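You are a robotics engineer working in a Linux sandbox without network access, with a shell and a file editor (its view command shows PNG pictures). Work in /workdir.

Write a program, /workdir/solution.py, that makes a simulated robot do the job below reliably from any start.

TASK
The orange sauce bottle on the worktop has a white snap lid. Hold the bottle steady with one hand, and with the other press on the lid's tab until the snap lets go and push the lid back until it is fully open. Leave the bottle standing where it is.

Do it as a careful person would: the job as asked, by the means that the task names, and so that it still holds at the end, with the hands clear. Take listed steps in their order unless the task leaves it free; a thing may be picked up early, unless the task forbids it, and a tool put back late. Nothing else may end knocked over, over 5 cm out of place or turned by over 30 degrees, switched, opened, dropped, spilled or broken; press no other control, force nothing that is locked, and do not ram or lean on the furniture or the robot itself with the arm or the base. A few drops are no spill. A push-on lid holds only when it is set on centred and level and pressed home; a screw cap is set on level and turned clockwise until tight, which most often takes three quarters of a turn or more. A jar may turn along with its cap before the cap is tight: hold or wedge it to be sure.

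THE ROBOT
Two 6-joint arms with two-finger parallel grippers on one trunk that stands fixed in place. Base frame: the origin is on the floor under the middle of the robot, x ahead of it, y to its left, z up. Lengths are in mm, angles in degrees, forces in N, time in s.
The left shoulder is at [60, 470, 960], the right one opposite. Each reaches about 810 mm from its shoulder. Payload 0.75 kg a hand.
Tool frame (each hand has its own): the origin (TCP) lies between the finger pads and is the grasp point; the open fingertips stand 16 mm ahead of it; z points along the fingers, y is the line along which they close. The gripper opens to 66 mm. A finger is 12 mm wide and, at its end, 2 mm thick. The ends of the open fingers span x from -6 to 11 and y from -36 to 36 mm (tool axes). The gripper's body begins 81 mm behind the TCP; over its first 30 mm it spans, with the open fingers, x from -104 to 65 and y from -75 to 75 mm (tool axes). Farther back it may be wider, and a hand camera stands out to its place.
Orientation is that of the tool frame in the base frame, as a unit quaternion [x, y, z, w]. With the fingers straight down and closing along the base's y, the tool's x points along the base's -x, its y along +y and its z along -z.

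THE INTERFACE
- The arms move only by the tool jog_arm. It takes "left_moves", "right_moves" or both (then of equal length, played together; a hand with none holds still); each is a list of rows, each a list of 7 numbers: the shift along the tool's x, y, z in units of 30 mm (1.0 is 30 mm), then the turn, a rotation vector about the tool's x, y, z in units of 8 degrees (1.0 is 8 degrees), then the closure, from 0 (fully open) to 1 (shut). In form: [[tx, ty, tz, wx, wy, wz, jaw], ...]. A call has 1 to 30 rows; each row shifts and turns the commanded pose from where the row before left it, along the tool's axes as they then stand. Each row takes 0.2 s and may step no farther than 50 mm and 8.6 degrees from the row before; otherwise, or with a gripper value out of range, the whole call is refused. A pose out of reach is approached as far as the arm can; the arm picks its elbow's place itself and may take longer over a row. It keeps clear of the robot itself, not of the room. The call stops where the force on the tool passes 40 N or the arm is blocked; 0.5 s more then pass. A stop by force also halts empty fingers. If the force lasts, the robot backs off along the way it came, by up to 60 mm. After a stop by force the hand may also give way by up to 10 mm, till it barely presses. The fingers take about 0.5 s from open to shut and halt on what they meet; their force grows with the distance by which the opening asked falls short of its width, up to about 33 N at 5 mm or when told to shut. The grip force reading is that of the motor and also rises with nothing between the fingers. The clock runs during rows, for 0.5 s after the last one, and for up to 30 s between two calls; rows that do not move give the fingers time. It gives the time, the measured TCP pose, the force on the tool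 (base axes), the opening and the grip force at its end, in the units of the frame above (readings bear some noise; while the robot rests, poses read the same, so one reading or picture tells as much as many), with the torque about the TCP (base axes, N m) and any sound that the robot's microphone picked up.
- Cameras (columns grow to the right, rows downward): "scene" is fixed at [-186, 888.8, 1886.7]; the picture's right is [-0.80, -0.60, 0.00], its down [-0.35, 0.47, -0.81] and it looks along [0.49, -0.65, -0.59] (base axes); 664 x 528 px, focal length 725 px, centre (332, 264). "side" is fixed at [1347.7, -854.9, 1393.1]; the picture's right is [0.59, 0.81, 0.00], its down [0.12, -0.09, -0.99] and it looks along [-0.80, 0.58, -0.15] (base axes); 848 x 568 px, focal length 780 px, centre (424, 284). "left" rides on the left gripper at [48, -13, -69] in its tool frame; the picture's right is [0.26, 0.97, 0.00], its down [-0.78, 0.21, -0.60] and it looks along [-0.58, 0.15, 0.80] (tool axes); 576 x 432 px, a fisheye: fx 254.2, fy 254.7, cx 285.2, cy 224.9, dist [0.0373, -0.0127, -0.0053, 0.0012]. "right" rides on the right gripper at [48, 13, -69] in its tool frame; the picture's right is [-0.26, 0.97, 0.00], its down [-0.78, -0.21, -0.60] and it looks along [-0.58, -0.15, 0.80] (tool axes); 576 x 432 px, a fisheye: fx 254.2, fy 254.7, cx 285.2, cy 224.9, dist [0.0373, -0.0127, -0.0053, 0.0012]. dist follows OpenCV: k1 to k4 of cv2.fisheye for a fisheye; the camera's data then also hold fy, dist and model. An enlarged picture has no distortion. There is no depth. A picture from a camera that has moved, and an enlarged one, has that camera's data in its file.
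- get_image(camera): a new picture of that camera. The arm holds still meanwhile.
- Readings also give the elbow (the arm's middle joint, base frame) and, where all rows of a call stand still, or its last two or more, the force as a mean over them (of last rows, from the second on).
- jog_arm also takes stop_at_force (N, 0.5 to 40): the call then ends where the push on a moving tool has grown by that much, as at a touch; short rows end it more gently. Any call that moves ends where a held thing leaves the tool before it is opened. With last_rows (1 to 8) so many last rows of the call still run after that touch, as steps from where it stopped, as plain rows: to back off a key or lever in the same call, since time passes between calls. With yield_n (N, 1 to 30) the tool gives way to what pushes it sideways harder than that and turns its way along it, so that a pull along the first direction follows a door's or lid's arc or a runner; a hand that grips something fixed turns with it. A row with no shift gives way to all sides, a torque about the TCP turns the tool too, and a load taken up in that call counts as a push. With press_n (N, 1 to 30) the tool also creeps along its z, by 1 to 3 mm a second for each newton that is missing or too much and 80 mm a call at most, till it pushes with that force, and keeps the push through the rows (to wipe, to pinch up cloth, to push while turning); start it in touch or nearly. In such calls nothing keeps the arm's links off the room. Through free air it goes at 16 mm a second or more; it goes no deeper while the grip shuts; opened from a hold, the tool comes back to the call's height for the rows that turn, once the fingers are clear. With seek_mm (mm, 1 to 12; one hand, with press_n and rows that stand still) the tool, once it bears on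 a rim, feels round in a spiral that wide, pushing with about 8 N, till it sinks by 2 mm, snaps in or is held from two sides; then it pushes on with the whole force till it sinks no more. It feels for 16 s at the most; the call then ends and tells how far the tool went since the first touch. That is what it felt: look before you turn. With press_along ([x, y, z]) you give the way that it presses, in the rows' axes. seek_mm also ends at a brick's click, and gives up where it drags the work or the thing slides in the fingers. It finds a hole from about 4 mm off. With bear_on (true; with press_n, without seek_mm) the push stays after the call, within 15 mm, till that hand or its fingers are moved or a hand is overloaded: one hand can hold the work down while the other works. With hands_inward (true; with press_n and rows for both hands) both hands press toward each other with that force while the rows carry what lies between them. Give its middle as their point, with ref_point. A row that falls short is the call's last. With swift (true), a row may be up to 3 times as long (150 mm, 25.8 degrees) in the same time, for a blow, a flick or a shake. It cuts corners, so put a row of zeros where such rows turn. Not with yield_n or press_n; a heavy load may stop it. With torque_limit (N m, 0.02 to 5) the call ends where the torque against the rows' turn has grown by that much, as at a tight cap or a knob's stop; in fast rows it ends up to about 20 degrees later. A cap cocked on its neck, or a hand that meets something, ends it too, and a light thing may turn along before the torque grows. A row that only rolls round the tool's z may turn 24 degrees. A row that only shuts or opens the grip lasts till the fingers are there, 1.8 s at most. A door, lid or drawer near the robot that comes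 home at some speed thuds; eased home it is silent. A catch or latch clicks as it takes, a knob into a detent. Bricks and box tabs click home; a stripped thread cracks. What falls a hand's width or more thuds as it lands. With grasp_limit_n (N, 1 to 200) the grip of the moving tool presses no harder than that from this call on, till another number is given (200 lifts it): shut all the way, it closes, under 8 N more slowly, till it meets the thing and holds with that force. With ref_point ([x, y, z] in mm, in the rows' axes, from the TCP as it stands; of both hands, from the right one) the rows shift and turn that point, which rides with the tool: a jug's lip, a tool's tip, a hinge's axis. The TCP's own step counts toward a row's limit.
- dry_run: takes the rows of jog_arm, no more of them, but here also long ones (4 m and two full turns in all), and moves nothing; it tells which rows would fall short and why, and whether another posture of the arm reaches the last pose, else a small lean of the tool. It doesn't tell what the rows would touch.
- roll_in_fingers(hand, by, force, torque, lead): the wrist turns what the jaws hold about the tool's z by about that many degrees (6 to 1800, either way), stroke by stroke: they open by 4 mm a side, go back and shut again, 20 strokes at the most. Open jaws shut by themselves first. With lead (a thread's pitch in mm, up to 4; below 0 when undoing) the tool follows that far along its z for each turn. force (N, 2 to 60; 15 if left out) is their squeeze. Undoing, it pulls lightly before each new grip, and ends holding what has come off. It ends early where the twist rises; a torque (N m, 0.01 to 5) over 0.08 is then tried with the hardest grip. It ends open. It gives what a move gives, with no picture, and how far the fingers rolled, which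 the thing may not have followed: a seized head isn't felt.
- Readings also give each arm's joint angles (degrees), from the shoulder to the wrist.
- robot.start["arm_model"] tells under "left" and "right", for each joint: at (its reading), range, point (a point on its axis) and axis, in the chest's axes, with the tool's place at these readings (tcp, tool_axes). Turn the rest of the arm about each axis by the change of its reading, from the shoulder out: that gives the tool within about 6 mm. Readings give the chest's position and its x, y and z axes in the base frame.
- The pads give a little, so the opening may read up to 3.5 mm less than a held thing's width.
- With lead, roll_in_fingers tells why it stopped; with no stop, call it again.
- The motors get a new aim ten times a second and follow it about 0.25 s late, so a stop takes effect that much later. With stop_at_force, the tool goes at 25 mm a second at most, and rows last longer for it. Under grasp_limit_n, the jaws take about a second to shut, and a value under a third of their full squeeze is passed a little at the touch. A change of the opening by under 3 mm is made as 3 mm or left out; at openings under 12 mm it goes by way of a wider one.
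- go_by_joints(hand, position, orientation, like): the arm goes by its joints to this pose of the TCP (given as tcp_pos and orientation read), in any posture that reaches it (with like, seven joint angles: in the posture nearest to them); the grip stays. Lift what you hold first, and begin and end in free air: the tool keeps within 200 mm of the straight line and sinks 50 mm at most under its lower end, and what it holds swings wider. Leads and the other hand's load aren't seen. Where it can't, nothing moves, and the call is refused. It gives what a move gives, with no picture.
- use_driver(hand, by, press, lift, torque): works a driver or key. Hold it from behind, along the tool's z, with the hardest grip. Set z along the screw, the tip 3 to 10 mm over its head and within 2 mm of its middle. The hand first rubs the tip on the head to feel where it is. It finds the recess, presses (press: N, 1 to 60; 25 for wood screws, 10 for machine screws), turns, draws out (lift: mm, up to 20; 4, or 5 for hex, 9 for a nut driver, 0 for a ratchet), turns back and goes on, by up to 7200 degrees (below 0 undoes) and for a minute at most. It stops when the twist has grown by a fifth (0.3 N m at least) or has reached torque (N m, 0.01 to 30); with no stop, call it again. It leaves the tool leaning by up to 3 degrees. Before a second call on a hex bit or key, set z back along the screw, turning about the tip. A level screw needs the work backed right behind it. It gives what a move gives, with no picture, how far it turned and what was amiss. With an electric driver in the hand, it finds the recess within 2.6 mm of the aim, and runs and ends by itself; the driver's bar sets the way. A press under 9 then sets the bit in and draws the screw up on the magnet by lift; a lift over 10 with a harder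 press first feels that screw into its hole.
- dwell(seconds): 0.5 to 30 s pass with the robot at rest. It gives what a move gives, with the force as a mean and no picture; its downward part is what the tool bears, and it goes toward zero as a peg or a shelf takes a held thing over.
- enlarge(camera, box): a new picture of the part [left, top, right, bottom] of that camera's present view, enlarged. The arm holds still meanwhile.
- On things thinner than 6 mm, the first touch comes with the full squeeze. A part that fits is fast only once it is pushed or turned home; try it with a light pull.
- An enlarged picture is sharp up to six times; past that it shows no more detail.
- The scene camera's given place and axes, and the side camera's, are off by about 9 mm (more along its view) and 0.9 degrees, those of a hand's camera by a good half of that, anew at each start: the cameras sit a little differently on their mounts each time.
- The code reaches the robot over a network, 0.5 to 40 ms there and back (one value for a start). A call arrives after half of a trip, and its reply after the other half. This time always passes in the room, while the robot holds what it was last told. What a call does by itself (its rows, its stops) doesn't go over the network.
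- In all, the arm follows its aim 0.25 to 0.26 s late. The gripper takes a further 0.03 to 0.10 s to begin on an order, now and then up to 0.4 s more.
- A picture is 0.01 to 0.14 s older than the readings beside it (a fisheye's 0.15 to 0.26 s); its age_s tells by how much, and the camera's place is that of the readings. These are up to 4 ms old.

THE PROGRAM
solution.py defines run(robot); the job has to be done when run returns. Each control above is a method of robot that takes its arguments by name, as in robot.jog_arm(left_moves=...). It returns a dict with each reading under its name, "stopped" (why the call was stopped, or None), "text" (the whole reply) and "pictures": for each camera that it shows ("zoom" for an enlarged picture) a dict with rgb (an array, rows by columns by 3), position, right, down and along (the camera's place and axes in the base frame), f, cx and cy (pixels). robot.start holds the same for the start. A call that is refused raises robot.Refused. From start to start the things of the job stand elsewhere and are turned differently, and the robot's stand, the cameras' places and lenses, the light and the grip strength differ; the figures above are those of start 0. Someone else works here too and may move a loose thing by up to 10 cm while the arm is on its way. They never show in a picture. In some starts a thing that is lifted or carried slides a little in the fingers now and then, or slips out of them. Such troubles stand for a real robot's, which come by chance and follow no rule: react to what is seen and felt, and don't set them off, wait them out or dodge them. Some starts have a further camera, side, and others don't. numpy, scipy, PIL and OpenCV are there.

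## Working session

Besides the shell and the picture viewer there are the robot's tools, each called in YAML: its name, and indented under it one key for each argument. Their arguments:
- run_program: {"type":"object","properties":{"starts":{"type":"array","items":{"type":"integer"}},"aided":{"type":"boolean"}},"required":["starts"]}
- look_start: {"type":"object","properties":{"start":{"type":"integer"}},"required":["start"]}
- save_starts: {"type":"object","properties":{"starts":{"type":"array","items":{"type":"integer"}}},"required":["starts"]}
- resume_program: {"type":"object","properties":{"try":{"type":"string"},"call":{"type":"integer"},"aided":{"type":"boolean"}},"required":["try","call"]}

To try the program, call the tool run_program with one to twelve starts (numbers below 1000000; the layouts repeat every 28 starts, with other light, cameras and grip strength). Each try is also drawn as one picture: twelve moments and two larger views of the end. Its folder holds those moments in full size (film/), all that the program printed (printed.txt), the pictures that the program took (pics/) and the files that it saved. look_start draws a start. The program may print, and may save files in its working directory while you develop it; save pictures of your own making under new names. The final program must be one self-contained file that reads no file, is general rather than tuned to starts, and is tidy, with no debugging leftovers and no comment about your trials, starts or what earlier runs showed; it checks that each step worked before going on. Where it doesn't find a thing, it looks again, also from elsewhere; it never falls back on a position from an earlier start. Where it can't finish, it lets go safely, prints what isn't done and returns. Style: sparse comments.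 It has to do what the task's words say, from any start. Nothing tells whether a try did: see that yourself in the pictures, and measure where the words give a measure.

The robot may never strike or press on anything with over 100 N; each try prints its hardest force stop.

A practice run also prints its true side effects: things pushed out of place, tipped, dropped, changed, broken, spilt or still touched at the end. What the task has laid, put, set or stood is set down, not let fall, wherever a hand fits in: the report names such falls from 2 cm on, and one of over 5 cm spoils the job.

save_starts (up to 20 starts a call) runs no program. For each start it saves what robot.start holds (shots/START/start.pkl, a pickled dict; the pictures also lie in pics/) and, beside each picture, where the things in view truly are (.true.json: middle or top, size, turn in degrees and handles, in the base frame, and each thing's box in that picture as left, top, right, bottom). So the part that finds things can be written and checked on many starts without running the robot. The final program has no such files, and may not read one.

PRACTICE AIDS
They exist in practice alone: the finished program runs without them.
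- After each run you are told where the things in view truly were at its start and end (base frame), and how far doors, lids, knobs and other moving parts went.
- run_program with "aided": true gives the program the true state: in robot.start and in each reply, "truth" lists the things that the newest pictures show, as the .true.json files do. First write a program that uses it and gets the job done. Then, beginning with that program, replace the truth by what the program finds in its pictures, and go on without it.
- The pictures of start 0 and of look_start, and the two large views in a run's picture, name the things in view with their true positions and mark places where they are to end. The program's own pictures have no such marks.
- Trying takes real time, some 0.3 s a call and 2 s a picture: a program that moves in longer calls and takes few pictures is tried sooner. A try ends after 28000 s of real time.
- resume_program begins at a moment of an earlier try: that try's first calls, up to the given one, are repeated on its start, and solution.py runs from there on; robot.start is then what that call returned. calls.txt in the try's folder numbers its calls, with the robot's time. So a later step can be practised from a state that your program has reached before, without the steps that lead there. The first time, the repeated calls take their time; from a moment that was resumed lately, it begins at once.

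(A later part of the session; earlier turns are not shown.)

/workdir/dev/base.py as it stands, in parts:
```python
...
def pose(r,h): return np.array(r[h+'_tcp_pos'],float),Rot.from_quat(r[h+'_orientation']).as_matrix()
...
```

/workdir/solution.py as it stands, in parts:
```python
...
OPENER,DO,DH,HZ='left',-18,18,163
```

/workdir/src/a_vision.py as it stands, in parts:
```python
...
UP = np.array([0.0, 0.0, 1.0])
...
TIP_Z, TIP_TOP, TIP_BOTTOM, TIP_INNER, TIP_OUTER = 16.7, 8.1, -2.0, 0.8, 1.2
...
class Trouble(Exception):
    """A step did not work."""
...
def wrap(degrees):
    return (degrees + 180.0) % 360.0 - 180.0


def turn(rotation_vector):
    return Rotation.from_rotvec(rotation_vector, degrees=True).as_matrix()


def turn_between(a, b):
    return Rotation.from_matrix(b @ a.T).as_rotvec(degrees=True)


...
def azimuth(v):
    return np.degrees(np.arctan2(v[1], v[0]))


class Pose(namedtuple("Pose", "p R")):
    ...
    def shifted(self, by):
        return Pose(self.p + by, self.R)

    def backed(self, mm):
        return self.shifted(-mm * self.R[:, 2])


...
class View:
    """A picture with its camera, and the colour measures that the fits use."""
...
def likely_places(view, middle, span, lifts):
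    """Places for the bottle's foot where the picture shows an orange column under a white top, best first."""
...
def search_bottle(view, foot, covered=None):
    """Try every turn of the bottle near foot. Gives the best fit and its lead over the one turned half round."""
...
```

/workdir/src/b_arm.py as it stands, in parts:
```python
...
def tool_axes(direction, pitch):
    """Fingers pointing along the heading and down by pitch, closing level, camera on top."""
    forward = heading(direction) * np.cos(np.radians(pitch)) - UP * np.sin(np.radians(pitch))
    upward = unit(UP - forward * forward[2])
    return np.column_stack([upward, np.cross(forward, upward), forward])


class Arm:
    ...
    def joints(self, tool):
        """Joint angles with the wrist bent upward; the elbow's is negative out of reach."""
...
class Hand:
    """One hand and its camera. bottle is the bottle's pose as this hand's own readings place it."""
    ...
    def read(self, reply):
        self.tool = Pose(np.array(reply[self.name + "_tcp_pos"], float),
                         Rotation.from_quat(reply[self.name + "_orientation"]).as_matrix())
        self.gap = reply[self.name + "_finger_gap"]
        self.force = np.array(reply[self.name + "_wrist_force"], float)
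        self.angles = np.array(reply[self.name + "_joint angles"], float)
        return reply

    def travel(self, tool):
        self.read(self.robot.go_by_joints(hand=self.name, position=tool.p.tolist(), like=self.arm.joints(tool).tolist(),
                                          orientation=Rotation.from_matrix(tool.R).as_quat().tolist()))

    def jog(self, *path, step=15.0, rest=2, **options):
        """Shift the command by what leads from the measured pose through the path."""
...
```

```bash
cd /workdir && ls && cat src/a_vision.py
```

```text
dev
pics
runs
shots
solution.py
src
start0
"""Open the snap lid of the sauce bottle: one hand holds it, the other lifts the tab and folds the lid back."""
from collections import namedtuple

import cv2
import numpy as np
from scipy.ndimage import map_coordinates
from scipy.spatial.transform import Rotation

UP = np.array([0.0, 0.0, 1.0])

# Bottle frame (mm): origin under the middle of the foot, z up, x toward the tab.
BODY_Z = [0, 3, 8, 20, 35, 50, 65, 80, 95, 110, 122, 130, 138, 146, 155, 165, 173, 178, 183]
BODY_X = [17.7, 23.3, 25.8, 25.4, 25.4, 24.8, 23.6, 23.1, 24.6, 25.4, 25.7, 25.3, 23.5, 20.6, 19.6, 19.6, 18.2, 16.8, 16.8]
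BODY_Y = [33.1, 38.0, 40.4, 40.4, 40.4, 40.2, 37.4, 37.1, 39.6, 40.5, 40.4, 39.8, 37.2, 32.5, 27.9, 22.6, 18.3, 16.8, 16.8]
BODY_POWER = ([0, 60, 125, 150, 183], [2.5, 2.7, 2.6, 2.65, 1.85])
LABELS = [(0.0, 65.7, 26.8, 113.0), (180.0, 56.0, 31.0, 100.0)]  # middle and half angle, bottom, top
CAP_RADIUS, CAP_BOTTOM, SEAM, CAP_TOP, CAP_BEVEL = 20.0, 182.3, 195.6, 206.7, 3.2
TAB_REACH, TAB_HALF_WIDTH, TAB_BOTTOM = 24.0, 7.0, 198.5
HINGE = np.array([-20.0, 0.0, 197.0])
FULLY_OPEN = 150.0
USUAL_WORKTOP_HEIGHT = 914.0  # only seeds the search in the pictures

# Finger wedge in the tool frame: its end, and how it grows per mm behind the end.
TIP_Z, TIP_TOP, TIP_BOTTOM, TIP_INNER, TIP_OUTER = 16.7, 8.1, -2.0, 0.8, 1.2
TOP_SLOPE, BOTTOM_SLOPE, SIDE_SLOPE = 0.22, 0.18, 0.39


class Trouble(Exception):
    """A step did not work."""


def unit(v):
    return v / np.linalg.norm(v, axis=-1, keepdims=True)


def wrap(degrees):
    return (degrees + 180.0) % 360.0 - 180.0


def turn(rotation_vector):
    return Rotation.from_rotvec(rotation_vector, degrees=True).as_matrix()


def turn_between(a, b):
    return Rotation.from_matrix(b @ a.T).as_rotvec(degrees=True)


def heading(degrees):
    a = np.radians(degrees)
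    return np.stack([np.cos(a), np.sin(a), np.zeros_like(a)], -1)


def azimuth(v):
    return np.degrees(np.arctan2(v[1], v[0]))


class Pose(namedtuple("Pose", "p R")):
    def __call__(self, points):
        return np.asarray(points, float) @ self.R.T + self.p

    def __matmul__(self, other):
        return Pose(self(other.p), self.R @ other.R)

    def inverse(self):
        return Pose(-self.p @ self.R, self.R.T)

    def shifted(self, by):
        return Pose(self.p + by, self.R)

    def backed(self, mm):
        return self.shifted(-mm * self.R[:, 2])


# ---------------------------------------------------------------- pictures

class View:
    """A picture with its camera, and the colour measures that the fits use."""

    def __init__(self, picture, offset=0.0):
        self.data = picture
        self.position = np.asarray(picture["position"], float) + offset
        self.axes = np.column_stack([picture[k] for k in ("right", "down", "along")])
        self.rgb = picture["rgb"].astype(np.float32) + 4
        self.size = np.array(self.rgb.shape[1::-1])
        r, g, b = self.rgb.transpose(2, 0, 1)
        self.orange = np.clip((1.45 - (g + b) / r) / 0.7, 0, 1) * np.clip((r - 40) / 40, 0, 1)
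        self.sauce = np.clip((self.orange - 0.45) / 0.35, 0, 1)
        self.bright = b / np.percentile(b, 99.5)
        self.white = np.clip((b / r - 0.6) / 0.15, 0, 1) * np.clip((self.bright - 0.3) / 0.15, 0, 1)
        self.dark = 1 - np.clip((2 * r - b) / np.percentile(r, 80), 0, 1)

    def project(self, points):
        c = self.data
        x, y, z = np.moveaxis((points - self.position) @ self.axes, -1, 0)
        if c.get("model") == "fisheye":
            radius = np.hypot(x, y) + 1e-9
            angle = np.arctan2(radius, z)
            scale = angle * np.polyval([*c["dist"][::-1], 1.0], angle ** 2) / radius
        else:
            scale = 1 / np.maximum(z, 1.0)
        return np.stack([c["cx"] + c["f"] * x * scale, c["cy"] + c.get("fy", c["f"]) * y * scale], -1)

    def pixels_per_mm(self, point):
        return self.data["f"] / np.linalg.norm(point - self.position)

    def shows(self, pixels):
        return ((pixels > 3) & (pixels < self.size - 3)).all(-1)

    def outward(self, points, normals):
        pixels = self.project(points)
        return pixels, unit(self.project(points + 0.1 * normals) - pixels)

    def box_round(self, points, margin):
        pixels = self.project(points)
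        middle = (pixels.min(0) + pixels.max(0)) / 2
        half = np.ptp(pixels, axis=0).max() / 2 + margin * self.pixels_per_mm(points.mean(0))
        half = min(half, self.size.min() / 2 - 1)
        middle = np.clip(middle, half, self.size - half)
        return [int(v) for v in (*(middle - half), *(middle + half))]


def sample(layer, pixels):
    return map_coordinates(layer, [pixels[..., 1] - 0.5, pixels[..., 0] - 0.5], order=1, mode="nearest")


def find_steps(layer, pixels, normals, reach):
    """Offset and height of the strongest drop of the layer along each normal."""
    width = int(np.clip(reach / 2, 4, 12))
    count = int(2 * reach)
    offsets = 0.5 * np.arange(-count - width, count + width + 1)
    line = pixels[:, None] + normals[:, None] * offsets[:, None]
    beside = 1.5 * (normals[:, ::-1] * [1, -1])[:, None]
    profile = sum(sample(layer, line + k * beside) for k in (-1, 0, 1)) / 3
    ramp = np.linspace(0.3, 1, width)
    drop = np.lib.stride_tricks.sliding_window_view(profile, 2 * width + 1, axis=1) @ np.r_[ramp, 0, -ramp[::-1]]
    drop /= ramp.sum()
    best = np.clip((drop * (1 - 0.3 * np.linspace(-1, 1, drop.shape[1]) ** 2)).argmax(1), 1, drop.shape[1] - 2)
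    a, b, c = (drop[np.arange(len(drop)), best + k] for k in (-1, 0, 1))
    return 0.5 * (best - count + np.clip(0.5 * (a - c) / np.minimum(a - 2 * b + c, -1e-6), -1, 1)), b


def robust_solve(residuals, start, spread, scale):
    """Gauss-Newton with Cauchy weights and a prior of the given spread round zero."""
    x = np.array(start, float)
    for _ in range(4):
        r = residuals(x)
        jacobian = np.stack([(residuals(x + 1e-3 * e) - r) / 1e-3 for e in np.eye(len(x))], 1)
        weight = 0.3 / (scale ** 2 + r ** 2)
        prior = 1 / np.square(spread)
        normal = jacobian.T @ (jacobian * weight[:, None]) + np.diag(prior)
        x -= np.linalg.solve(normal, jacobian.T @ (weight * r) + prior * x)
    return x


# ---------------------------------------------------------------- the bottle's shape

def body_point(z, angle):
    c, s = np.cos(np.radians(angle)), np.sin(np.radians(angle))
    power = np.interp(z, *BODY_POWER)
    k = (np.abs(c) ** power + np.abs(s) ** power) ** (-1 / power)
    return np.stack([np.interp(z, BODY_Z, BODY_X) * k * c, np.interp(z, BODY_Z, BODY_Y) * k * s, z + 0 * c], -1)


def body_frame(z, angle):
    """Point, sideways tangent, upward tangent and normal of the body's surface."""
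    sideways = unit(body_point(z, angle + 1) - body_point(z, angle - 1))
    upward = unit(body_point(z + 1.5, angle) - body_point(z - 1.5, angle))
    return body_point(z, angle), sideways, upward, unit(np.cross(sideways, upward))


def on_label(z, angle, grow=0.0):
    return np.any([(np.abs(wrap(angle - middle)) < half + 2 * grow) & (z > low - grow) & (z < high + grow)
                   for middle, half, low, high in LABELS], axis=0)


def label_borders():
    """Points on the labels' edges, with tangent, surface normal and the direction into the label."""
    parts = []
    for middle, half, low, high in LABELS:
        across, upward = middle + np.linspace(-0.9, 0.9, 16) * half, np.linspace(low + 4, high - 4, 12)
        for z, sign in ((low, 1), (high, -1)):
            point, sideways, up, normal = body_frame(np.full(16, z), across)
            parts.append((point, sideways, normal, sign * up))
        for sign in (1, -1):
            point, sideways, up, normal = body_frame(upward, np.full(12, middle - sign * half))
            parts.append((point, up, normal, sign * sideways))
    return [np.concatenate(part) for part in zip(*parts)]


GRID_Z, GRID_ANGLE = np.meshgrid(np.arange(7.0, 181, 3.5), np.arange(0.0, 361, 6), indexing="ij")
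GRID_POINT, _, _, GRID_NORMAL = body_frame(GRID_Z, GRID_ANGLE)
BORDERS = label_borders()
BOTTLE_BOX = np.array([[x, y, z] for x in (-25, 25) for y in (-35, 35) for z in (0, CAP_TOP)])


def edge_normals(points, tangents, toward, eye):
    normals = unit(np.cross(points - eye, tangents))
    return normals * np.sign((normals * toward).sum(-1, keepdims=True))


def body_edges(eye):
    """Edges with orange on their inner side as seen from eye (bottle frame): points and outward normals."""
    facing = ((eye - GRID_POINT) * GRID_NORMAL).sum(-1)
    i, j = np.nonzero(facing[:, :-1] * facing[:, 1:] < 0)
    z, angle = GRID_Z[i, j], GRID_ANGLE[i, j] + 6 * facing[i, j] / (facing[i, j] - facing[i, j + 1])
    keep = ~on_label(z, angle, 4.0)
    outline, _, _, outline_normals = body_frame(z[keep], angle[keep])

    foot, sideways, _, normal = body_frame(np.full(36, 2.5), np.arange(0.0, 360, 10))
    keep = (unit(eye - foot) * unit(normal * [1, 1, 0])).sum(-1) > 0.2
    foot, foot_normals = foot[keep], edge_normals(foot[keep], sideways[keep], -UP, eye)

    border, tangent, normal, inward = BORDERS
    keep = (unit(eye - border) * normal).sum(-1) > 0.2
    border, border_normals = border[keep], edge_normals(border[keep], tangent[keep], inward[keep], eye)

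    points = np.concatenate([outline, foot, border])
    normals = np.concatenate([outline_normals, foot_normals, border_normals])
    probe = (points + 0.8 * normals)[:, None] + unit(eye - points)[:, None] * np.arange(4.0, 100, 6)[:, None]
    x, y, z = np.moveaxis(probe, -1, 0)
    power = np.interp(z, *BODY_POWER)
    inside = np.abs(x / np.interp(z, BODY_Z, BODY_X)) ** power + np.abs(y / np.interp(z, BODY_Z, BODY_Y)) ** power < 0.97
    hidden = np.where(z < CAP_BOTTOM, inside, (np.hypot(x, y) < CAP_RADIUS + 1) & (z < CAP_TOP)).any(1)
    return points[~hidden], normals[~hidden]


def cap_edges(eye, lid_shut):
    """The white cap's outline as seen from eye: points and outward normals."""
    radial = heading(np.arange(0.0, 360, 6))
    tangent = np.cross(UP, radial)
    near = radial @ eye > CAP_RADIUS
    points = [CAP_RADIUS * radial[near] + CAP_BOTTOM * UP]
    normals = [edge_normals(points[0], tangent[near], -UP, eye)]
    flank = np.degrees(np.arccos(min(CAP_RADIUS / np.hypot(*eye[:2]), 1.0)))
    heights = np.arange(CAP_BOTTOM + 1.5, CAP_TOP - CAP_BEVEL if lid_shut else SEAM - 1, 1.5)
    for side in heading(azimuth(eye) + np.array([-flank, flank])):
        points.append(CAP_RADIUS * side + heights[:, None] * UP)
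        normals.append(np.tile(side, (len(heights), 1)))
    if lid_shut:
        far = ~near if eye[2] > CAP_TOP else near
        core = (CAP_RADIUS - CAP_BEVEL) * radial[far] + (CAP_TOP - CAP_BEVEL) * UP
        normals.append(edge_normals(core + CAP_BEVEL * UP, tangent[far], UP, eye))
        points.append(core + CAP_BEVEL * normals[-1])
    return np.concatenate(points), np.concatenate(normals)


# ---------------------------------------------------------------- finding the bottle

Fit = namedtuple("Fit", "pose body cap")  # with the shares of the body's and the cap's edges that were found


def fit_bottle(view, guess, reaches, spread=(30.0, 4.0, 15.0), lid_shut=True, covered=None):
    """Fit the bottle's pose to the picture's edges. spread: how far place, lean and turn may be off."""
    pivot = 160 * UP

    def pose_of(x):
        return guess @ Pose(x[:3] + pivot - turn(x[3:]) @ pivot, turn(x[3:]))

    x = np.zeros(6)
    for reach in reaches:
        pose = pose_of(x)
        eye = pose.inverse()(view.position)
        body, cap = body_edges(eye), cap_edges(eye, lid_shut)
        points, normals = (np.concatenate(pair) for pair in zip(body, cap))
        is_cap = np.arange(len(points)) >= len(body[0])
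        pixels, outward = view.outward(pose(points), normals @ pose.R.T)
        scale = view.pixels_per_mm(pose(pivot))
        offset, height = np.zeros((2, len(points)))
        for layer, part in ((view.orange, ~is_cap), (view.bright, is_cap)):
            offset[part], height[part] = find_steps(layer, pixels[part], outward[part], max(reach * scale, 2.0))
        found = pixels + offset[:, None] * outward
        in_sight = view.shows(pixels)
        if covered is not None:
            in_sight &= sample(covered, pixels) < 0.5
        good = in_sight & (height > np.where(is_cap, 0.1, 0.22))

        def residuals(x):
            return ((view.project(pose_of(x)(points[good])) - found[good]) * outward[good]).sum(1) / scale

        x = robust_solve(residuals, x, np.repeat(spread, [3, 2, 1]), max(reach / 5, 0.3))
    close = np.zeros(len(points), bool)
    close[good] = np.abs(residuals(x)) < max(0.8, 1.0 / scale)
    return Fit(pose_of(x), *(close[part].sum() / max((in_sight & part).sum(), 20) for part in (~is_cap, is_cap)))


def likely_places(view, middle, span, lifts):
    """Places for the bottle's foot where the picture shows an orange column under a white top, best first."""
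    steps = [np.arange(-s, s + 1, 7.0) for s in span]
    feet = middle + np.stack(np.meshgrid(*steps, lifts), -1).reshape(-1, 3)
    across = unit(np.cross(UP, feet - view.position))

    def mean(layer, spots):
        pixels = np.stack([view.project(feet + side * across + z * UP) for side, z in spots])
        return (sample(cv2.GaussianBlur(layer, (0, 0), 1.5), pixels) * view.shows(pixels)).mean(0)

    inner = [(0, 168), (-11, 160), (11, 160), (-17, 140), (0, 140), (17, 140), (0, 15)]
    outer = [(side * s, z) for side in (-1, 1) for s, z in ((0, 215), (30, 195), (34, 175), (52, 135), (52, 20))]
    score = mean(view.sauce, inner) + 0.5 * mean(view.white, [(-10, 200), (0, 200), (10, 200)]) - mean(view.sauce, outer)
    places = []
    while len(places) < 2 and score.max() > 0.55:
        places.append(feet[score.argmax()])
        score[np.linalg.norm(feet - places[-1], axis=1) < 60] = 0
    return places


def slide_bottle(view, guess, layers):
    """Shift the guess to where the colours on the two sides of its edges match best. Gives match and pose."""
    eye = guess.inverse()(view.position)
    ray = unit(guess(130 * UP) - view.position)
    across = unit(np.cross(ray, UP))
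    steps = np.arange(-32.0, 33, 4)
    shifts = np.stack(np.meshgrid(steps, steps, np.arange(-36.0, 37, 12)), -1).reshape(-1, 3)
    shifts = shifts @ np.array([across, np.cross(ray, across), ray])
    match = 0.0
    for (points, normals), layer, weight in zip((body_edges(eye), cap_edges(eye, True)), layers, (1.0, 0.7)):
        inner, outer = (view.project(guess(points[::3] + mm * normals[::3]) + shifts[:, None]) for mm in (-4, 4))
        match = match + weight * (sample(layer, inner) - sample(layer, outer)).mean(1)
    return match.max(), guess.shifted(shifts[match.argmax()])


def front_label_vote(view, pose, covered):
    """From -1 to 1: whether the taller label, over which the tab lies, is on the pose's front."""
    z, angle = (a.ravel() for a in np.meshgrid([105.0, 107.0, 111.0], np.r_[-52:53:4.0, 128:233:4.0]))
    points, _, _, normals = body_frame(z, angle)
    pixels = view.project(pose(points))
    facing = (unit(pose.inverse()(view.position) - points) * normals).sum(1)
    weight = np.clip(facing - 0.15, 0, 0.3) * view.shows(pixels) * (sample(view.dark, pixels) < 0.4)
    if covered is not None:
        weight *= 1 - sample(covered, pixels)
    votes = np.where(angle < 90, 1, -1) * (1 - 2 * sample(view.sauce, pixels))
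    return weight @ votes / max(weight.sum(), 2.0)


def search_bottle(view, foot, covered=None):
    """Try every turn of the bottle near foot. Gives the best fit and its lead over the one turned half round."""
    def quality(fit):
        return fit.body + 0.3 * fit.cap + 0.2 * front_label_vote(view, fit.pose, covered)

    blur = 2 * view.pixels_per_mm(foot + 130 * UP)
    layers = [cv2.GaussianBlur(layer, (0, 0), blur) for layer in (view.sauce, view.white - view.sauce)]
    slid = sorted((slide_bottle(view, Pose(foot, turn(yaw * UP)), layers) for yaw in range(0, 360, 30)), key=lambda s: -s[0])
    best = max((fit_bottle(view, pose, (12, 9, 6, 4, 2), covered=covered) for _, pose in slid[:6]), key=quality).pose
    pair = [fit_bottle(view, best @ Pose(0 * UP, turn(yaw * UP)), (6, 4, 2, 1.5), covered=covered) for yaw in (0, 180)]
    pair.sort(key=quality, reverse=True)
    return pair[0], quality(pair[0]) - quality(pair[1])


# ---------------------------------------------------------------- the fingers as their camera sees them

def finger_section(depth, gap):
    """Top, bottom, inner and outer face of the +y finger, depth mm behind its end."""
    return (TIP_TOP + TOP_SLOPE * depth, TIP_BOTTOM - BOTTOM_SLOPE * depth,
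            gap / 2 + TIP_INNER + 0 * depth, gap / 2 + TIP_OUTER + SIDE_SLOPE * depth)


def finger_outline(gap):
    """Points on the open fingers' outline, their tangents and directions away from the finger (tool frame)."""
    rows = []
    for mirror in (np.array([1, 1, 1]), np.array([1, -1, 1])):
        for depth in np.arange(1.5, 24, 1.5):
            top, bottom, inner, outer = finger_section(depth, gap)
            rows.append(mirror * np.array([[top, outer, TIP_Z - depth], [TOP_SLOPE, SIDE_SLOPE, -1], [0, 1, 1]]))
            rows.append(mirror * np.array([[bottom, inner, TIP_Z - depth], [BOTTOM_SLOPE, 0, 1], [0, -1, 0]]))
        for x in np.linspace(TIP_BOTTOM + 1.5, TIP_TOP - 1.5, 8):
            rows.append(mirror * np.array([[x, gap / 2 + TIP_INNER, TIP_Z], [1, 0, 0], [0, 0, 1]]))
    return np.array(rows).transpose(1, 0, 2)


def fit_mount(view, tool, gap):
    """How far the hand's camera sits from its given place (tool axes), and the share of finger edges found."""
    points, tangents, away = finger_outline(gap)
    normals = edge_normals(points, tangents, away, tool.inverse()(view.position)) @ tool.R.T
    outward = view.outward(tool(points), normals)[1]
    shifts = np.stack(np.meshgrid(*[np.arange(-16, 16.1, 1.6)] * 3), -1).reshape(-1, 3)
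    pixels = view.project(tool(points - shifts[:, None]))
    scale = view.pixels_per_mm(tool(TIP_Z * UP))
    blurred = cv2.GaussianBlur(view.dark, (0, 0), 0.7 * scale)
    x = shifts[(sample(blurred, pixels - 1.2 * scale * outward) - sample(blurred, pixels + 1.2 * scale * outward)).sum(1).argmax()]
    for reach in (3.0, 1.5, 1.0):
        pixels = view.project(tool(points - x))
        offset, height = find_steps(view.dark, pixels, outward, reach * scale)
        good = height > 0.15
        found = (pixels + offset[:, None] * outward)[good]

        def residuals(x):
            return ((view.project(tool(points[good] - x)) - found) * outward[good]).sum(1) / scale

        x = robust_solve(residuals, x, np.full(3, 5.0), reach / 5)
    return x, (np.abs(residuals(x)) < 0.4).sum() / len(points)


def finger_mask(view, tool, gap):
    """Where the hand's own fingers cover its picture."""
    mask = np.zeros(view.rgb.shape[:2], np.float32)
    depth = np.linspace(0, 50, 11)
    top, bottom, inner, outer = finger_section(depth, gap)
    for side in (1, -1):
        corners = np.concatenate([np.stack([x, side * y, TIP_Z - depth], 1) for x in (top, bottom) for y in (inner, outer)])
        cv2.fillConvexPoly(mask, cv2.convexHull(view.project(tool(corners)).astype(np.int32)), 1.0)
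    grow = 2 * int(1.5 * view.pixels_per_mm(tool(TIP_Z * UP))) + 1
    return cv2.dilate(mask, np.ones((grow, grow), np.uint8))
```

```bash
cd /workdir && cat src/b_arm.py && echo ------- && cat dev/dbg.py && echo ------- && cat dev/e3.py && ls runs && cat runs/006*/printed.txt | head -50; cat runs/006*/calls.txt
```

```text
# ---------------------------------------------------------------- arms

def tool_axes(direction, pitch):
    """Fingers pointing along the heading and down by pitch, closing level, camera on top."""
    forward = heading(direction) * np.cos(np.radians(pitch)) - UP * np.sin(np.radians(pitch))
    upward = unit(UP - forward * forward[2])
    return np.column_stack([upward, np.cross(forward, upward), forward])


class Arm:
    """Kinematics from the robot's arm model. Joints: waist, shoulder, (unused), elbow, roll, bend, roll."""

    def __init__(self, start, name):
        model = start["arm_model"][name]
        points = np.array(model["point"]) + start["chest position"]
        self.shoulder = points[1]
        self.upper, self.fore = np.linalg.norm(points[3] - points[1]), np.linalg.norm(points[5] - points[3])
        self.hand = np.linalg.norm(np.array(model["tcp"]) - model["point"][5])
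        self.sense = np.sign(model["axis"][0][2])
        upper_arm = (points[3] - points[1]) @ turn(self.sense * model["at"][0] * UP)
        self.crook = np.degrees(np.arctan2(upper_arm[0], upper_arm[2])) - model["at"][1]
        self.limits = np.array(model["range"], float)

    def joints(self, tool):
        """Joint angles with the wrist bent upward; the elbow's is negative out of reach."""
        wrist = tool.backed(self.hand).p - self.shoulder
        distance = np.linalg.norm(wrist)
        elbow = np.arccos(np.clip((distance ** 2 - self.upper ** 2 - self.fore ** 2) / (2 * self.upper * self.fore), -1, 1))
        shoulder = np.arctan2(np.hypot(*wrist[:2]), wrist[2])
        shoulder -= np.arctan2(self.fore * np.sin(elbow), self.upper + self.fore * np.cos(elbow))
        shoulder, elbow, waist = np.degrees(shoulder), np.degrees(elbow), azimuth(wrist)
        w = (turn(waist * UP) @ turn([0, shoulder + elbow, 0])).T @ tool.R
        first, last = azimuth(-w[:2, 2]), azimuth([w[2, 0], -w[2, 1]])
        bend = -np.degrees(np.arccos(np.clip(w[2, 2], -1, 1)))
        elbow = elbow + self.crook if distance < self.upper + self.fore else self.upper + self.fore - distance
        return np.array([self.sense * waist, shoulder - self.crook, 0, elbow, self.sense * first, bend, self.sense * last])

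    def strain(self, path):
        """How near a path of tool poses comes to the joints' limits, full stretch and a straight wrist."""
        q = np.unwrap([self.joints(tool) for tool in path], period=360, axis=0)
        low = self.limits[:, 0] + [10, 15, 0, 48, 25, 20, 25]
        high = self.limits[:, 1] - [10, 10, 0, 20, 25, 20, 25]
        over = np.maximum(np.maximum(low - q, q - high), 0).max(0) / [5, 8, 1, 16, 8, 8, 8]
        return (over ** 2).sum() + (max(20 - np.abs(q[:, 5]).min(), 0) / 6) ** 2


class Hand:
    """One hand and its camera. bottle is the bottle's pose as this hand's own readings place it."""

    def __init__(self, robot, name):
        self.robot, self.name = robot, name
        self.arm = Arm(robot.start, name)
        self.read(robot.start)
        self.jaw = 0.0
        self.mount = np.zeros(3)
        self.bottle = None
        view = View(robot.start["pictures"][name])
        self.tool_from_camera = Pose(view.position, view.axes).inverse() @ self.tool

    def read(self, reply):
        self.tool = Pose(np.array(reply[self.name + "_tcp_pos"], float),
                         Rotation.from_quat(reply[self.name + "_orientation"]).as_matrix())
        self.gap = reply[self.name + "_finger_gap"]
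        self.force = np.array(reply[self.name + "_wrist_force"], float)
        self.angles = np.array(reply[self.name + "_joint angles"], float)
        return reply

    def travel(self, tool):
        self.read(self.robot.go_by_joints(hand=self.name, position=tool.p.tolist(), like=self.arm.joints(tool).tolist(),
                                          orientation=Rotation.from_matrix(tool.R).as_quat().tolist()))

    def jog(self, *path, step=15.0, rest=2, **options):
        """Shift the command by what leads from the measured pose through the path."""
        rows, here = [], self.tool
        for goal in path:
            shift, spin = goal.p - here.p, turn_between(here.R, goal.R)
            count = int(max(np.linalg.norm(shift) / step, np.linalg.norm(spin) / min(step / 3, 8))) + 1
            for k in range(count):
                axes = turn(spin * k / count) @ here.R
                rows.append([*(shift @ axes / count / 30).tolist(), *(spin @ axes / count / 8).tolist(), self.jaw])
            here = goal
        rows += [[0.0] * 6 + [self.jaw]] * rest
        for k in range(0, len(rows), 30):
            reply = self.read(self.robot.jog_arm(**{self.name + "_moves": rows[k:k + 30]}, **options))
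            if reply["stopped"]:
                break
        return reply

    def grip(self, jaw, **options):
        self.jaw = jaw
        return self.jog(rest=4, **options)

    def view(self, picture):
        self.tool = Pose(np.array(picture["position"]), View(picture).axes) @ self.tool_from_camera
        return View(picture, self.tool.R @ self.mount)

    def look(self):
        self.wide = self.robot.get_image(camera=self.name)["pictures"][self.name]
        return self.view(self.wide)

    def look_closely(self, points, margin):
        """An enlarged picture round points given in the frame of the readings."""
        camera = self.tool @ self.tool_from_camera.inverse()
        aim = dict(self.wide, position=camera.p, right=camera.R[:, 0], down=camera.R[:, 1], along=camera.R[:, 2])
        box = View(aim, self.tool.R @ self.mount).box_round(points, margin)
        return self.view(self.robot.enlarge(camera=self.name, box=box)["pictures"]["zoom"])
-------


import pickle
np.set_printoptions(precision=1, suppress=True, linewidth=200)
LOG = []
def keep(tag, view, **more):
    LOG.append(dict(tag=tag, pic=view.data, pos=view.position, **{k: (tuple(v) if isinstance(v, Pose) else v) for k, v in more.items()}))
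    pickle.dump(LOG, open('log.pkl', 'wb'))
def tr(reply):
    t = reply.get('truth') or []
    b = [x for x in t if x['name'] == 'burger sauce bottle']; l = [x for x in t if 'lid' in x['name']]
    return (f"B{b[0]['centre']} y{b[0]['yaw']} t{b[0]['tilt']}" if b else '') + (f" L{l[0]['centre']} {l[0]['now']}" if l else '')
def snd(reply):
    return [x for x in reply['text'].split('\n') if not x.startswith(('left_', 'right_', 'time_s', 'chest'))]
def shot(robot, cam, P, half=90):
    v = View(robot.start['pictures'][cam]); u = v.project(np.array(P, float)); h = half * v.pixels_per_mm(np.array(P, float)); W, H = v.size
    return robot.enlarge(camera=cam, box=[int(max(0, u[0] - h * 1.3)), int(max(0, u[1] - h)), int(min(W, u[0] + h * 1.3)), int(min(H, u[1] + h))])
-------

CAP_BOX=np.array([[x,y,z] for x in (-22,22) for y in (-22,22) for z in (165,CAP_TOP)])
def track(h,close=False,lid_shut=True):
    v=h.look_closely(h.bottle(CAP_BOX if close else BOTTLE_BOX),15)
    f=fit_bottle(v,h.bottle,(8,5,3,2,1.2),spread=(8.,1.5,2.),covered=finger_mask(v,h.tool,h.gap),lid_shut=lid_shut)
    d=f.pose(190*UP)-h.bottle(190*UP); h.bottle=f.pose
    keep('track',v,pose=f.pose,tool=h.tool,gap=h.gap)
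    return f'q {f.body:.2f} {f.cap:.2f} moved {d}'
def tip(h): return h.bottle.inverse()(h.tool([TIP_TOP,0,TIP_Z]))
def servo(h,goal,tol,close=False,n=5):
    for k in range(n):
        r=h.jog(h.bottle@goal)
        for j in range(3):
            if np.linalg.norm((h.bottle@goal).p-h.tool.p)<tol: break
            r=h.jog(h.bottle@goal)
        s=track(h,close); e=(h.bottle.inverse()@h.tool)
        print(' servo',h.name,'err',e.p-goal.p,turn_between(goal.R,e.R),s,'F',h.force,r['stopped'])
        if np.linalg.norm(e.p-goal.p)<tol: break
def run(robot):
    v=View(robot.start['pictures']['scene']); fit,lead=search_bottle(v,likely_places(v,np.array([500,0,914.]),(400,550),[0])[0])
    b=Pose(fit.pose.p,turn(azimuth(fit.pose.R[:,0])*UP)); th=azimuth(b.R[:,0]); top=b(190*UP)
    O,H=Hand(robot,OPENER),Hand(robot,{'left':'right','right':'left'}[OPENER])
    rad=lambda h:azimuth(b.p-h.arm.shoulder)
    Ro=tool_axes(rad(O)+DO-th,0); Rh=tool_axes(rad(H)+DH-th,5)
    print('psi',wrap(rad(O)+DO-th-180),'hold',wrap(rad(H)+DH-th))
    lift=Pose(np.array([20.5,0,191])-Ro@[TIP_TOP,0,TIP_Z],Ro); hold=Pose(np.array([0,0,HZ])-Rh@[3,0,4],Rh)
    for h,g in ((O,lift.backed(70).shifted(25*UP)),(H,hold.backed(90).shifted(40*UP))):
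        print(h.arm.joints(b@g)); h.travel(b@g); h.jog(); print(h.angles)
        v=h.look(); h.mount,q=fit_mount(v,h.tool,h.gap); v=h.view(h.wide)
        pl=likely_places(v,b.p,(130,130),[-20,0,20]); v=h.look_closely(pl[0]+BOTTLE_BOX,20)
        f,lead=search_bottle(v,pl[0],finger_mask(v,h.tool,h.gap)); h.bottle=f.pose; keep('find',v,pose=f.pose,tool=h.tool,gap=h.gap)
        print(h.name,h.mount,q,f.body,f.cap,lead,f.pose(190*UP)-top)
    servo(H,hold.backed(55),3); servo(H,hold,2)
    r=H.grip(1.0); print('grip',H.gap,H.force,snd(r)); print(tr(shot(robot,'scene',top)),track(H),H.bottle.inverse()(H.tool.p),track(O))
    O.grip(1.0)
    servo(O,lift.shifted([25,0,0]),2,True); servo(O,lift.shifted([6,0,0]),1.2,True); servo(O,lift,0.8,True)
    print('tip',tip(O)); shot(robot,'scene',top); shot(robot,'side',top)
    for k in range(10):
        r=O.jog(O.tool.shifted(O.bottle.R@[-.3,0,3.5])); H.read(r)
        z=shot(robot,'side',top,60)
        print('up',tip(O),'F',O.force,H.force,H.tool.p,snd(r),tr(z),r['stopped'])
003_start0
003_start20
003_start6
004_start20
005_start1
005_start10
005_start13
005_start17
005_start2
005_start23
005_start3
005_start5
005_start8
005_start9
006_start20
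psi 41.38091223707511 hold -0.4174717578834475
[  36.     6.5    0.   110.   -57.6  -42.9 -131. ]
[  36.1    6.7    0.   110.1  -57.5  -42.6 -131.1]
left [-4.8  2.   3.2] 0.8552631578947368 0.9642857142857143 0.8522727272727273 0.7371142471389996 [-0.3 12.1  8.8]
[  32.4   -3.4    0.   118.6  -64.6  -39.  -124.9]
Traceback (most recent call last):
  File "solution.py", line 554, in run
    print(h.arm.joints(b@g)); h.travel(b@g); h.jog(); print(h.angles)
                              ~~~~~~~~^^^^^
  File "solution.py", line 472, in travel
    self.read(self.robot.go_by_joints(hand=self.name, position=tool.p.tolist(), like=self.arm.joints(tool).tolist(),
              ~~~~~~~~~~~~~~~~~~~~~~~^^^^^^^^^^^^^^^^^^^^^^^^^^^^^^^^^^^^^^^^^^^^^^^^^^^^^^^^^^^^^^^^^^^^^^^^^^^^^^^
Refused: it found no way there; nothing moved
1 5.0 s go_by_joints
2 5.9 s jog_arm
3 6.0 s get_image
4 6.4 s enlarge
```

```bash
cd /workdir && cat > dev/e4.py <<'EOF'

def run(robot):
    v=View(robot.start['pictures']['scene']); fit,lead=search_bottle(v,likely_places(v,np.array([500,0,914.]),(400,550),[0])[0])
    b=Pose(fit.pose.p,turn(azimuth(fit.pose.R[:,0])*UP)); th=azimuth(b.R[:,0]); top=b(190*UP)
    O,H=Hand(robot,OPENER),Hand(robot,{'left':'right','right':'left'}[OPENER])
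    print(H.arm.limits.T, b.p, th)
    rad=lambda h:azimuth(b.p-h.arm.shoulder)
    Ro=tool_axes(rad(O)+DO-th,0); Rh=tool_axes(rad(H)+DH-th,5)
    lift=Pose(np.array([20.5,0,191])-Ro@[TIP_TOP,0,TIP_Z],Ro); hold=Pose(np.array([0,0,HZ])-Rh@[3,0,4],Rh)
    def go(h,g,like):
        kw={} if like is None else dict(like=list(map(float,like)))
        try:
            r=h.read(robot.go_by_joints(hand=h.name,position=g.p.tolist(),orientation=Rotation.from_matrix(g.R).as_quat().tolist(),**kw)); print('ok',h.angles,r['time_s']); return True
        except robot.Refused as e:
            print('refused',e); return False
    home=H.tool; homeq=H.angles
    g=b@hold.backed(90).shifted(40*UP); print(g.p)
    d=g.p-H.tool.p
    try:
        print(robot.dry_run(right_moves=[[*(d@H.tool.R/30).tolist(),*(turn_between(H.tool.R,g.R)@H.tool.R/8).tolist(),0]])['text'])
    except robot.Refused as e: print(e)
    q=H.arm.joints(g); qf=q.copy(); qf[4]=wrap(q[4]+180); qf[5]*=-1; qf[6]=wrap(q[6]+180)
    for like in (q,qf,None):
        if go(H,g,like): go(H,home,homeq)
    go(O,b@lift.backed(70).shifted(25*UP),O.arm.joints(b@lift.backed(70).shifted(25*UP)))
    for like in (q,qf,None):
        if go(H,g,like): go(H,home,homeq)
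EOF
(cat src/a_vision.py src/b_arm.py dev/dbg.py dev/e4.py; echo "OPENER,DO,DH,HZ='left',-18,18,163") > solution.py
```

```text
(no output)
```

run_program:
  starts: [20]
  aided: true

```text
start 20: the program ran to its end; ended at 43 s after 14 calls; force stops 0; side effects: none; picture: runs/007_start20/film.png
truly, at the start (base frame, mm): burger sauce bottle middle [435.0, -23.0, 1012.0], turned 154.0 degrees; burger sauce bottle flip lid middle [435.0, -23.0, 1114.0], turned to -0.0 degrees (shut 0.0, open 150.0)
truly, at the end (base frame, mm): burger sauce bottle middle [435.0, -23.0, 1012.0], turned 154.0 degrees; burger sauce bottle flip lid middle [435.0, -23.0, 1114.0], turned to -0.0 degrees (shut 0.0, open 150.0)
truly, parts that move: burger sauce bottle flip lid turns from 0 (shut) to 150 (open) degrees: -0 at the start, -0 to -0 on the way, -0 at the end; casserole drawer slides from 0 (shut) to 456 (open) mm: 0 at the start, 0 to 0 on the way, 0 at the end
[[-175. -104.    0.    2. -175. -105. -175.]
 [ 175.   70.    0.  178.  175.  126.  175.]] [438.1 -32.2 909.7] 67.59189602735452
[ 401.7 -118.8 1117.9]
every row is in reach
ok [  32.3   -3.3    0.   118.6  -64.9  -38.6 -124.8] 4.6
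ok [  0.1 -17.8   0.   91.4  -0.1 108.6  -0.4] 8.2
ok [ 32.2  -3.3   0.  118.5 114.9  39.1  55.1] 11.1
ok [ -0.1 -17.7   0.   91.5   0.5 108.7   0. ] 14.1
ok [ 32.2  -3.2   0.  118.5 115.4  39.2  54.5] 17.1
ok [  0.1 -17.9   0.   91.5   0.4 108.5  -0.1] 20.0
ok [  35.9    6.6    0.   110.1  -57.3  -42.4 -131.2] 23.7
ok [  32.2   -3.3    0.   118.6  -64.9  -38.6 -124.7] 27.3
ok [  0.1 -17.8   0.   91.4  -0.1 108.6  -0.3] 30.9
ok [ 32.2  -3.3   0.  118.5 114.4  39.2  55.2] 33.9
ok [  0.1 -17.9   0.   91.6   0.3 108.4   0.3] 36.9
ok [ 32.2  -3.3   0.  118.5 115.   39.1  54.9] 39.8
ok [ -0.1 -17.7   0.   91.4   0.4 108.6   0. ] 42.8
```

```bash
cd /workdir && python3 - <<'EOF'
s=open('src/b_arm.py').read()
old=s[s.index("    def travel(self, tool):"):s.index("    def jog(self")]
new='''    def travel(self, tool):
        bent_up = self.arm.joints(tool)
        bent_down = wrap(bent_up * [1, 1, 1, 1, 1, -1, 1] + [0, 0, 0, 0, 180, 0, 180])
        for like in sorted((bent_up, bent_down), key=lambda q: np.abs(q[4:] - self.angles[4:]).max()):
            try:
                return self.read(self.robot.go_by_joints(hand=self.name, position=tool.p.tolist(), like=like.tolist(),
                                                         orientation=Rotation.from_matrix(tool.R).as_quat().tolist()))
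            except self.robot.Refused:
                continue
        raise Trouble("no way")

'''
open('src/b_arm.py','w').write(s.replace(old,new))
EOF
(cat src/a_vision.py src/b_arm.py dev/dbg.py dev/e3.py; echo "OPENER,DO,DH,HZ='left',-18,18,163") > solution.py
```

```text
(no output)
```

run_program:
  starts: [20]
  aided: true

```text
start 20: the program ran to its end; ended at 93 s after 109 calls; force stops 0; side effects: ketchup is still touched; ketchup lid is still touched; ketchup does not stay where it was left; picture: runs/008_start20/film.png
truly, at the start (base frame, mm): burger sauce bottle middle [435.0, -23.0, 1012.0], turned 154.0 degrees; burger sauce bottle flip lid middle [435.0, -23.0, 1114.0], turned to -0.0 degrees (shut 0.0, open 150.0)
truly, at the end (base frame, mm): burger sauce bottle middle [435.0, -22.0, 1013.0], turned 154.0 degrees; burger sauce bottle flip lid middle [432.0, -29.0, 1116.0], turned to 0.8 degrees (shut 0.0, open 150.0)
truly, parts that move: burger sauce bottle flip lid turns from 0 (shut) to 150 (open) degrees: -0 at the start, -0 to 0.8 on the way, 0.8 at the end; casserole drawer slides from 0 (shut) to 456 (open) mm: 0 at the start, 0 to 0 on the way, 0 at the end
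 -0.5] [ 0.3 -0.   0.2] q 0.00 0.94 moved [ 0. -0. -0.] F [-7.1  8.   0.2] None
 servo left err [ 0.7 -2.  -1.2] [ 0.3 -0.3  0.3] q 0.00 0.92 moved [-0.1  0.   0.1] F [-8.4  5.1 -0.8] None
 servo left err [ 0.6 -1.7  1.4] [-0.5  0.   0.1] q 0.00 0.97 moved [-0.1 -0.2 -0.1] F [ 2.9 -2.6  0.8] None
tip [ 21.2  -1.6 192.5]
up [ 19.8   0.3 189.4] F [-2.7  1.7 -2.8] [ 1.6  1.3 -1. ] [ 438.5  -46.8 1071.5] ["left joints allow a turn about the tool's z of: [230.0, -120.0]"] B[434.0, -24.0, 1012.0] y154.0 t1 L[433.0, -25.0, 1115.0] -0.0 None
up [ 19.8   0.  190.9] F [-3.1  3.9 -6.1] [ 0.7  1.3 -0.2] [ 438.4  -46.8 1071.5] ["left joints allow a turn about the tool's z of: [230.0, -120.0]"] B[434.0, -24.0, 1012.0] y154.0 t1 L[433.0, -25.0, 1115.0] -0.0 None
up [ 19.8  -0.5 191.3] F [-2.   2.9 -5.4] [ 1.1  1.  -1.4] [ 438.4  -46.8 1071.5] ["left joints allow a turn about the tool's z of: [230.0, -120.0]"] B[434.0, -24.0, 1012.0] y154.0 t1 L[433.0, -25.0, 1115.0] -0.0 None
up [ 19.3  -0.3 191.3] F [ 1.3  0.  -6.8] [ 0.6  0.2 -0.7] [ 438.4  -46.8 1071.5] ["left joints allow a turn about the tool's z of: [230.0, -110.0]"] B[434.0, -24.0, 1012.0] y154.0 t1 L[433.0, -25.0, 1115.0] -0.0 None
up [ 19.3  -1.  193.3] F [ 0.6  1.1 -8.2] [ 0.6 -0.1 -0.2] [ 438.4  -46.9 1071.5] ["left joints allow a turn about the tool's z of: [230.0, -110.0]"] B[434.0, -24.0, 1012.0] y154.0 t1 L[433.0, -25.0, 1115.0] -0.0 None
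up [ 19.   -1.8 194. ] F [-0.2  2.4 -9.3] [ 2.2  1.6 -0.1] [ 438.4  -46.9 1071.6] ["left joints allow a turn about the tool's z of: [230.0, -110.0]"] B[434.0, -24.0, 1012.0] y154.0 t1 L[433.0, -26.0, 1115.0] 0.3 None
up [ 18.7  -2.2 194.9] F [ -0.6   2.7 -11.6] [1.5 0.7 0. ] [ 438.7  -47.1 1071.7] ["left joints allow a turn about the tool's z of: [230.0, -110.0]"] B[434.0, -24.0, 1012.0] y154.0 t1 L[433.0, -26.0, 1115.0] 0.4 None
up [ 17.9  -2.6 196. ] F [  0.8   0.2 -11.2] [1.9 0.8 0.1] [ 438.8  -47.2 1072. ] ["left joints allow a turn about the tool's z of: [230.0, -110.0]"] B[435.0, -23.0, 1012.0] y154.0 t2 L[433.0, -27.0, 1115.0] 0.6 None
up [ 17.   -2.7 196.4] F [  1.4   0.3 -11.4] [ 1.5  3.4 -0.6] [ 438.7  -47.2 1072.8] ["left joints allow a turn about the tool's z of: [230.0, -110.0]"] B[435.0, -23.0, 1013.0] y154.0 t4 L[432.0, -28.0, 1115.0] 0.7 None
up [ 16.2  -2.6 197.3] F [  0.9   1.9 -13.5] [1.6 2.6 0.9] [ 438.8  -47.3 1073.2] ["left joints allow a turn about the tool's z of: [230.0, -110.0]"] B[435.0, -22.0, 1013.0] y154.0 t4 L[432.0, -29.0, 1116.0] 0.8 None
```

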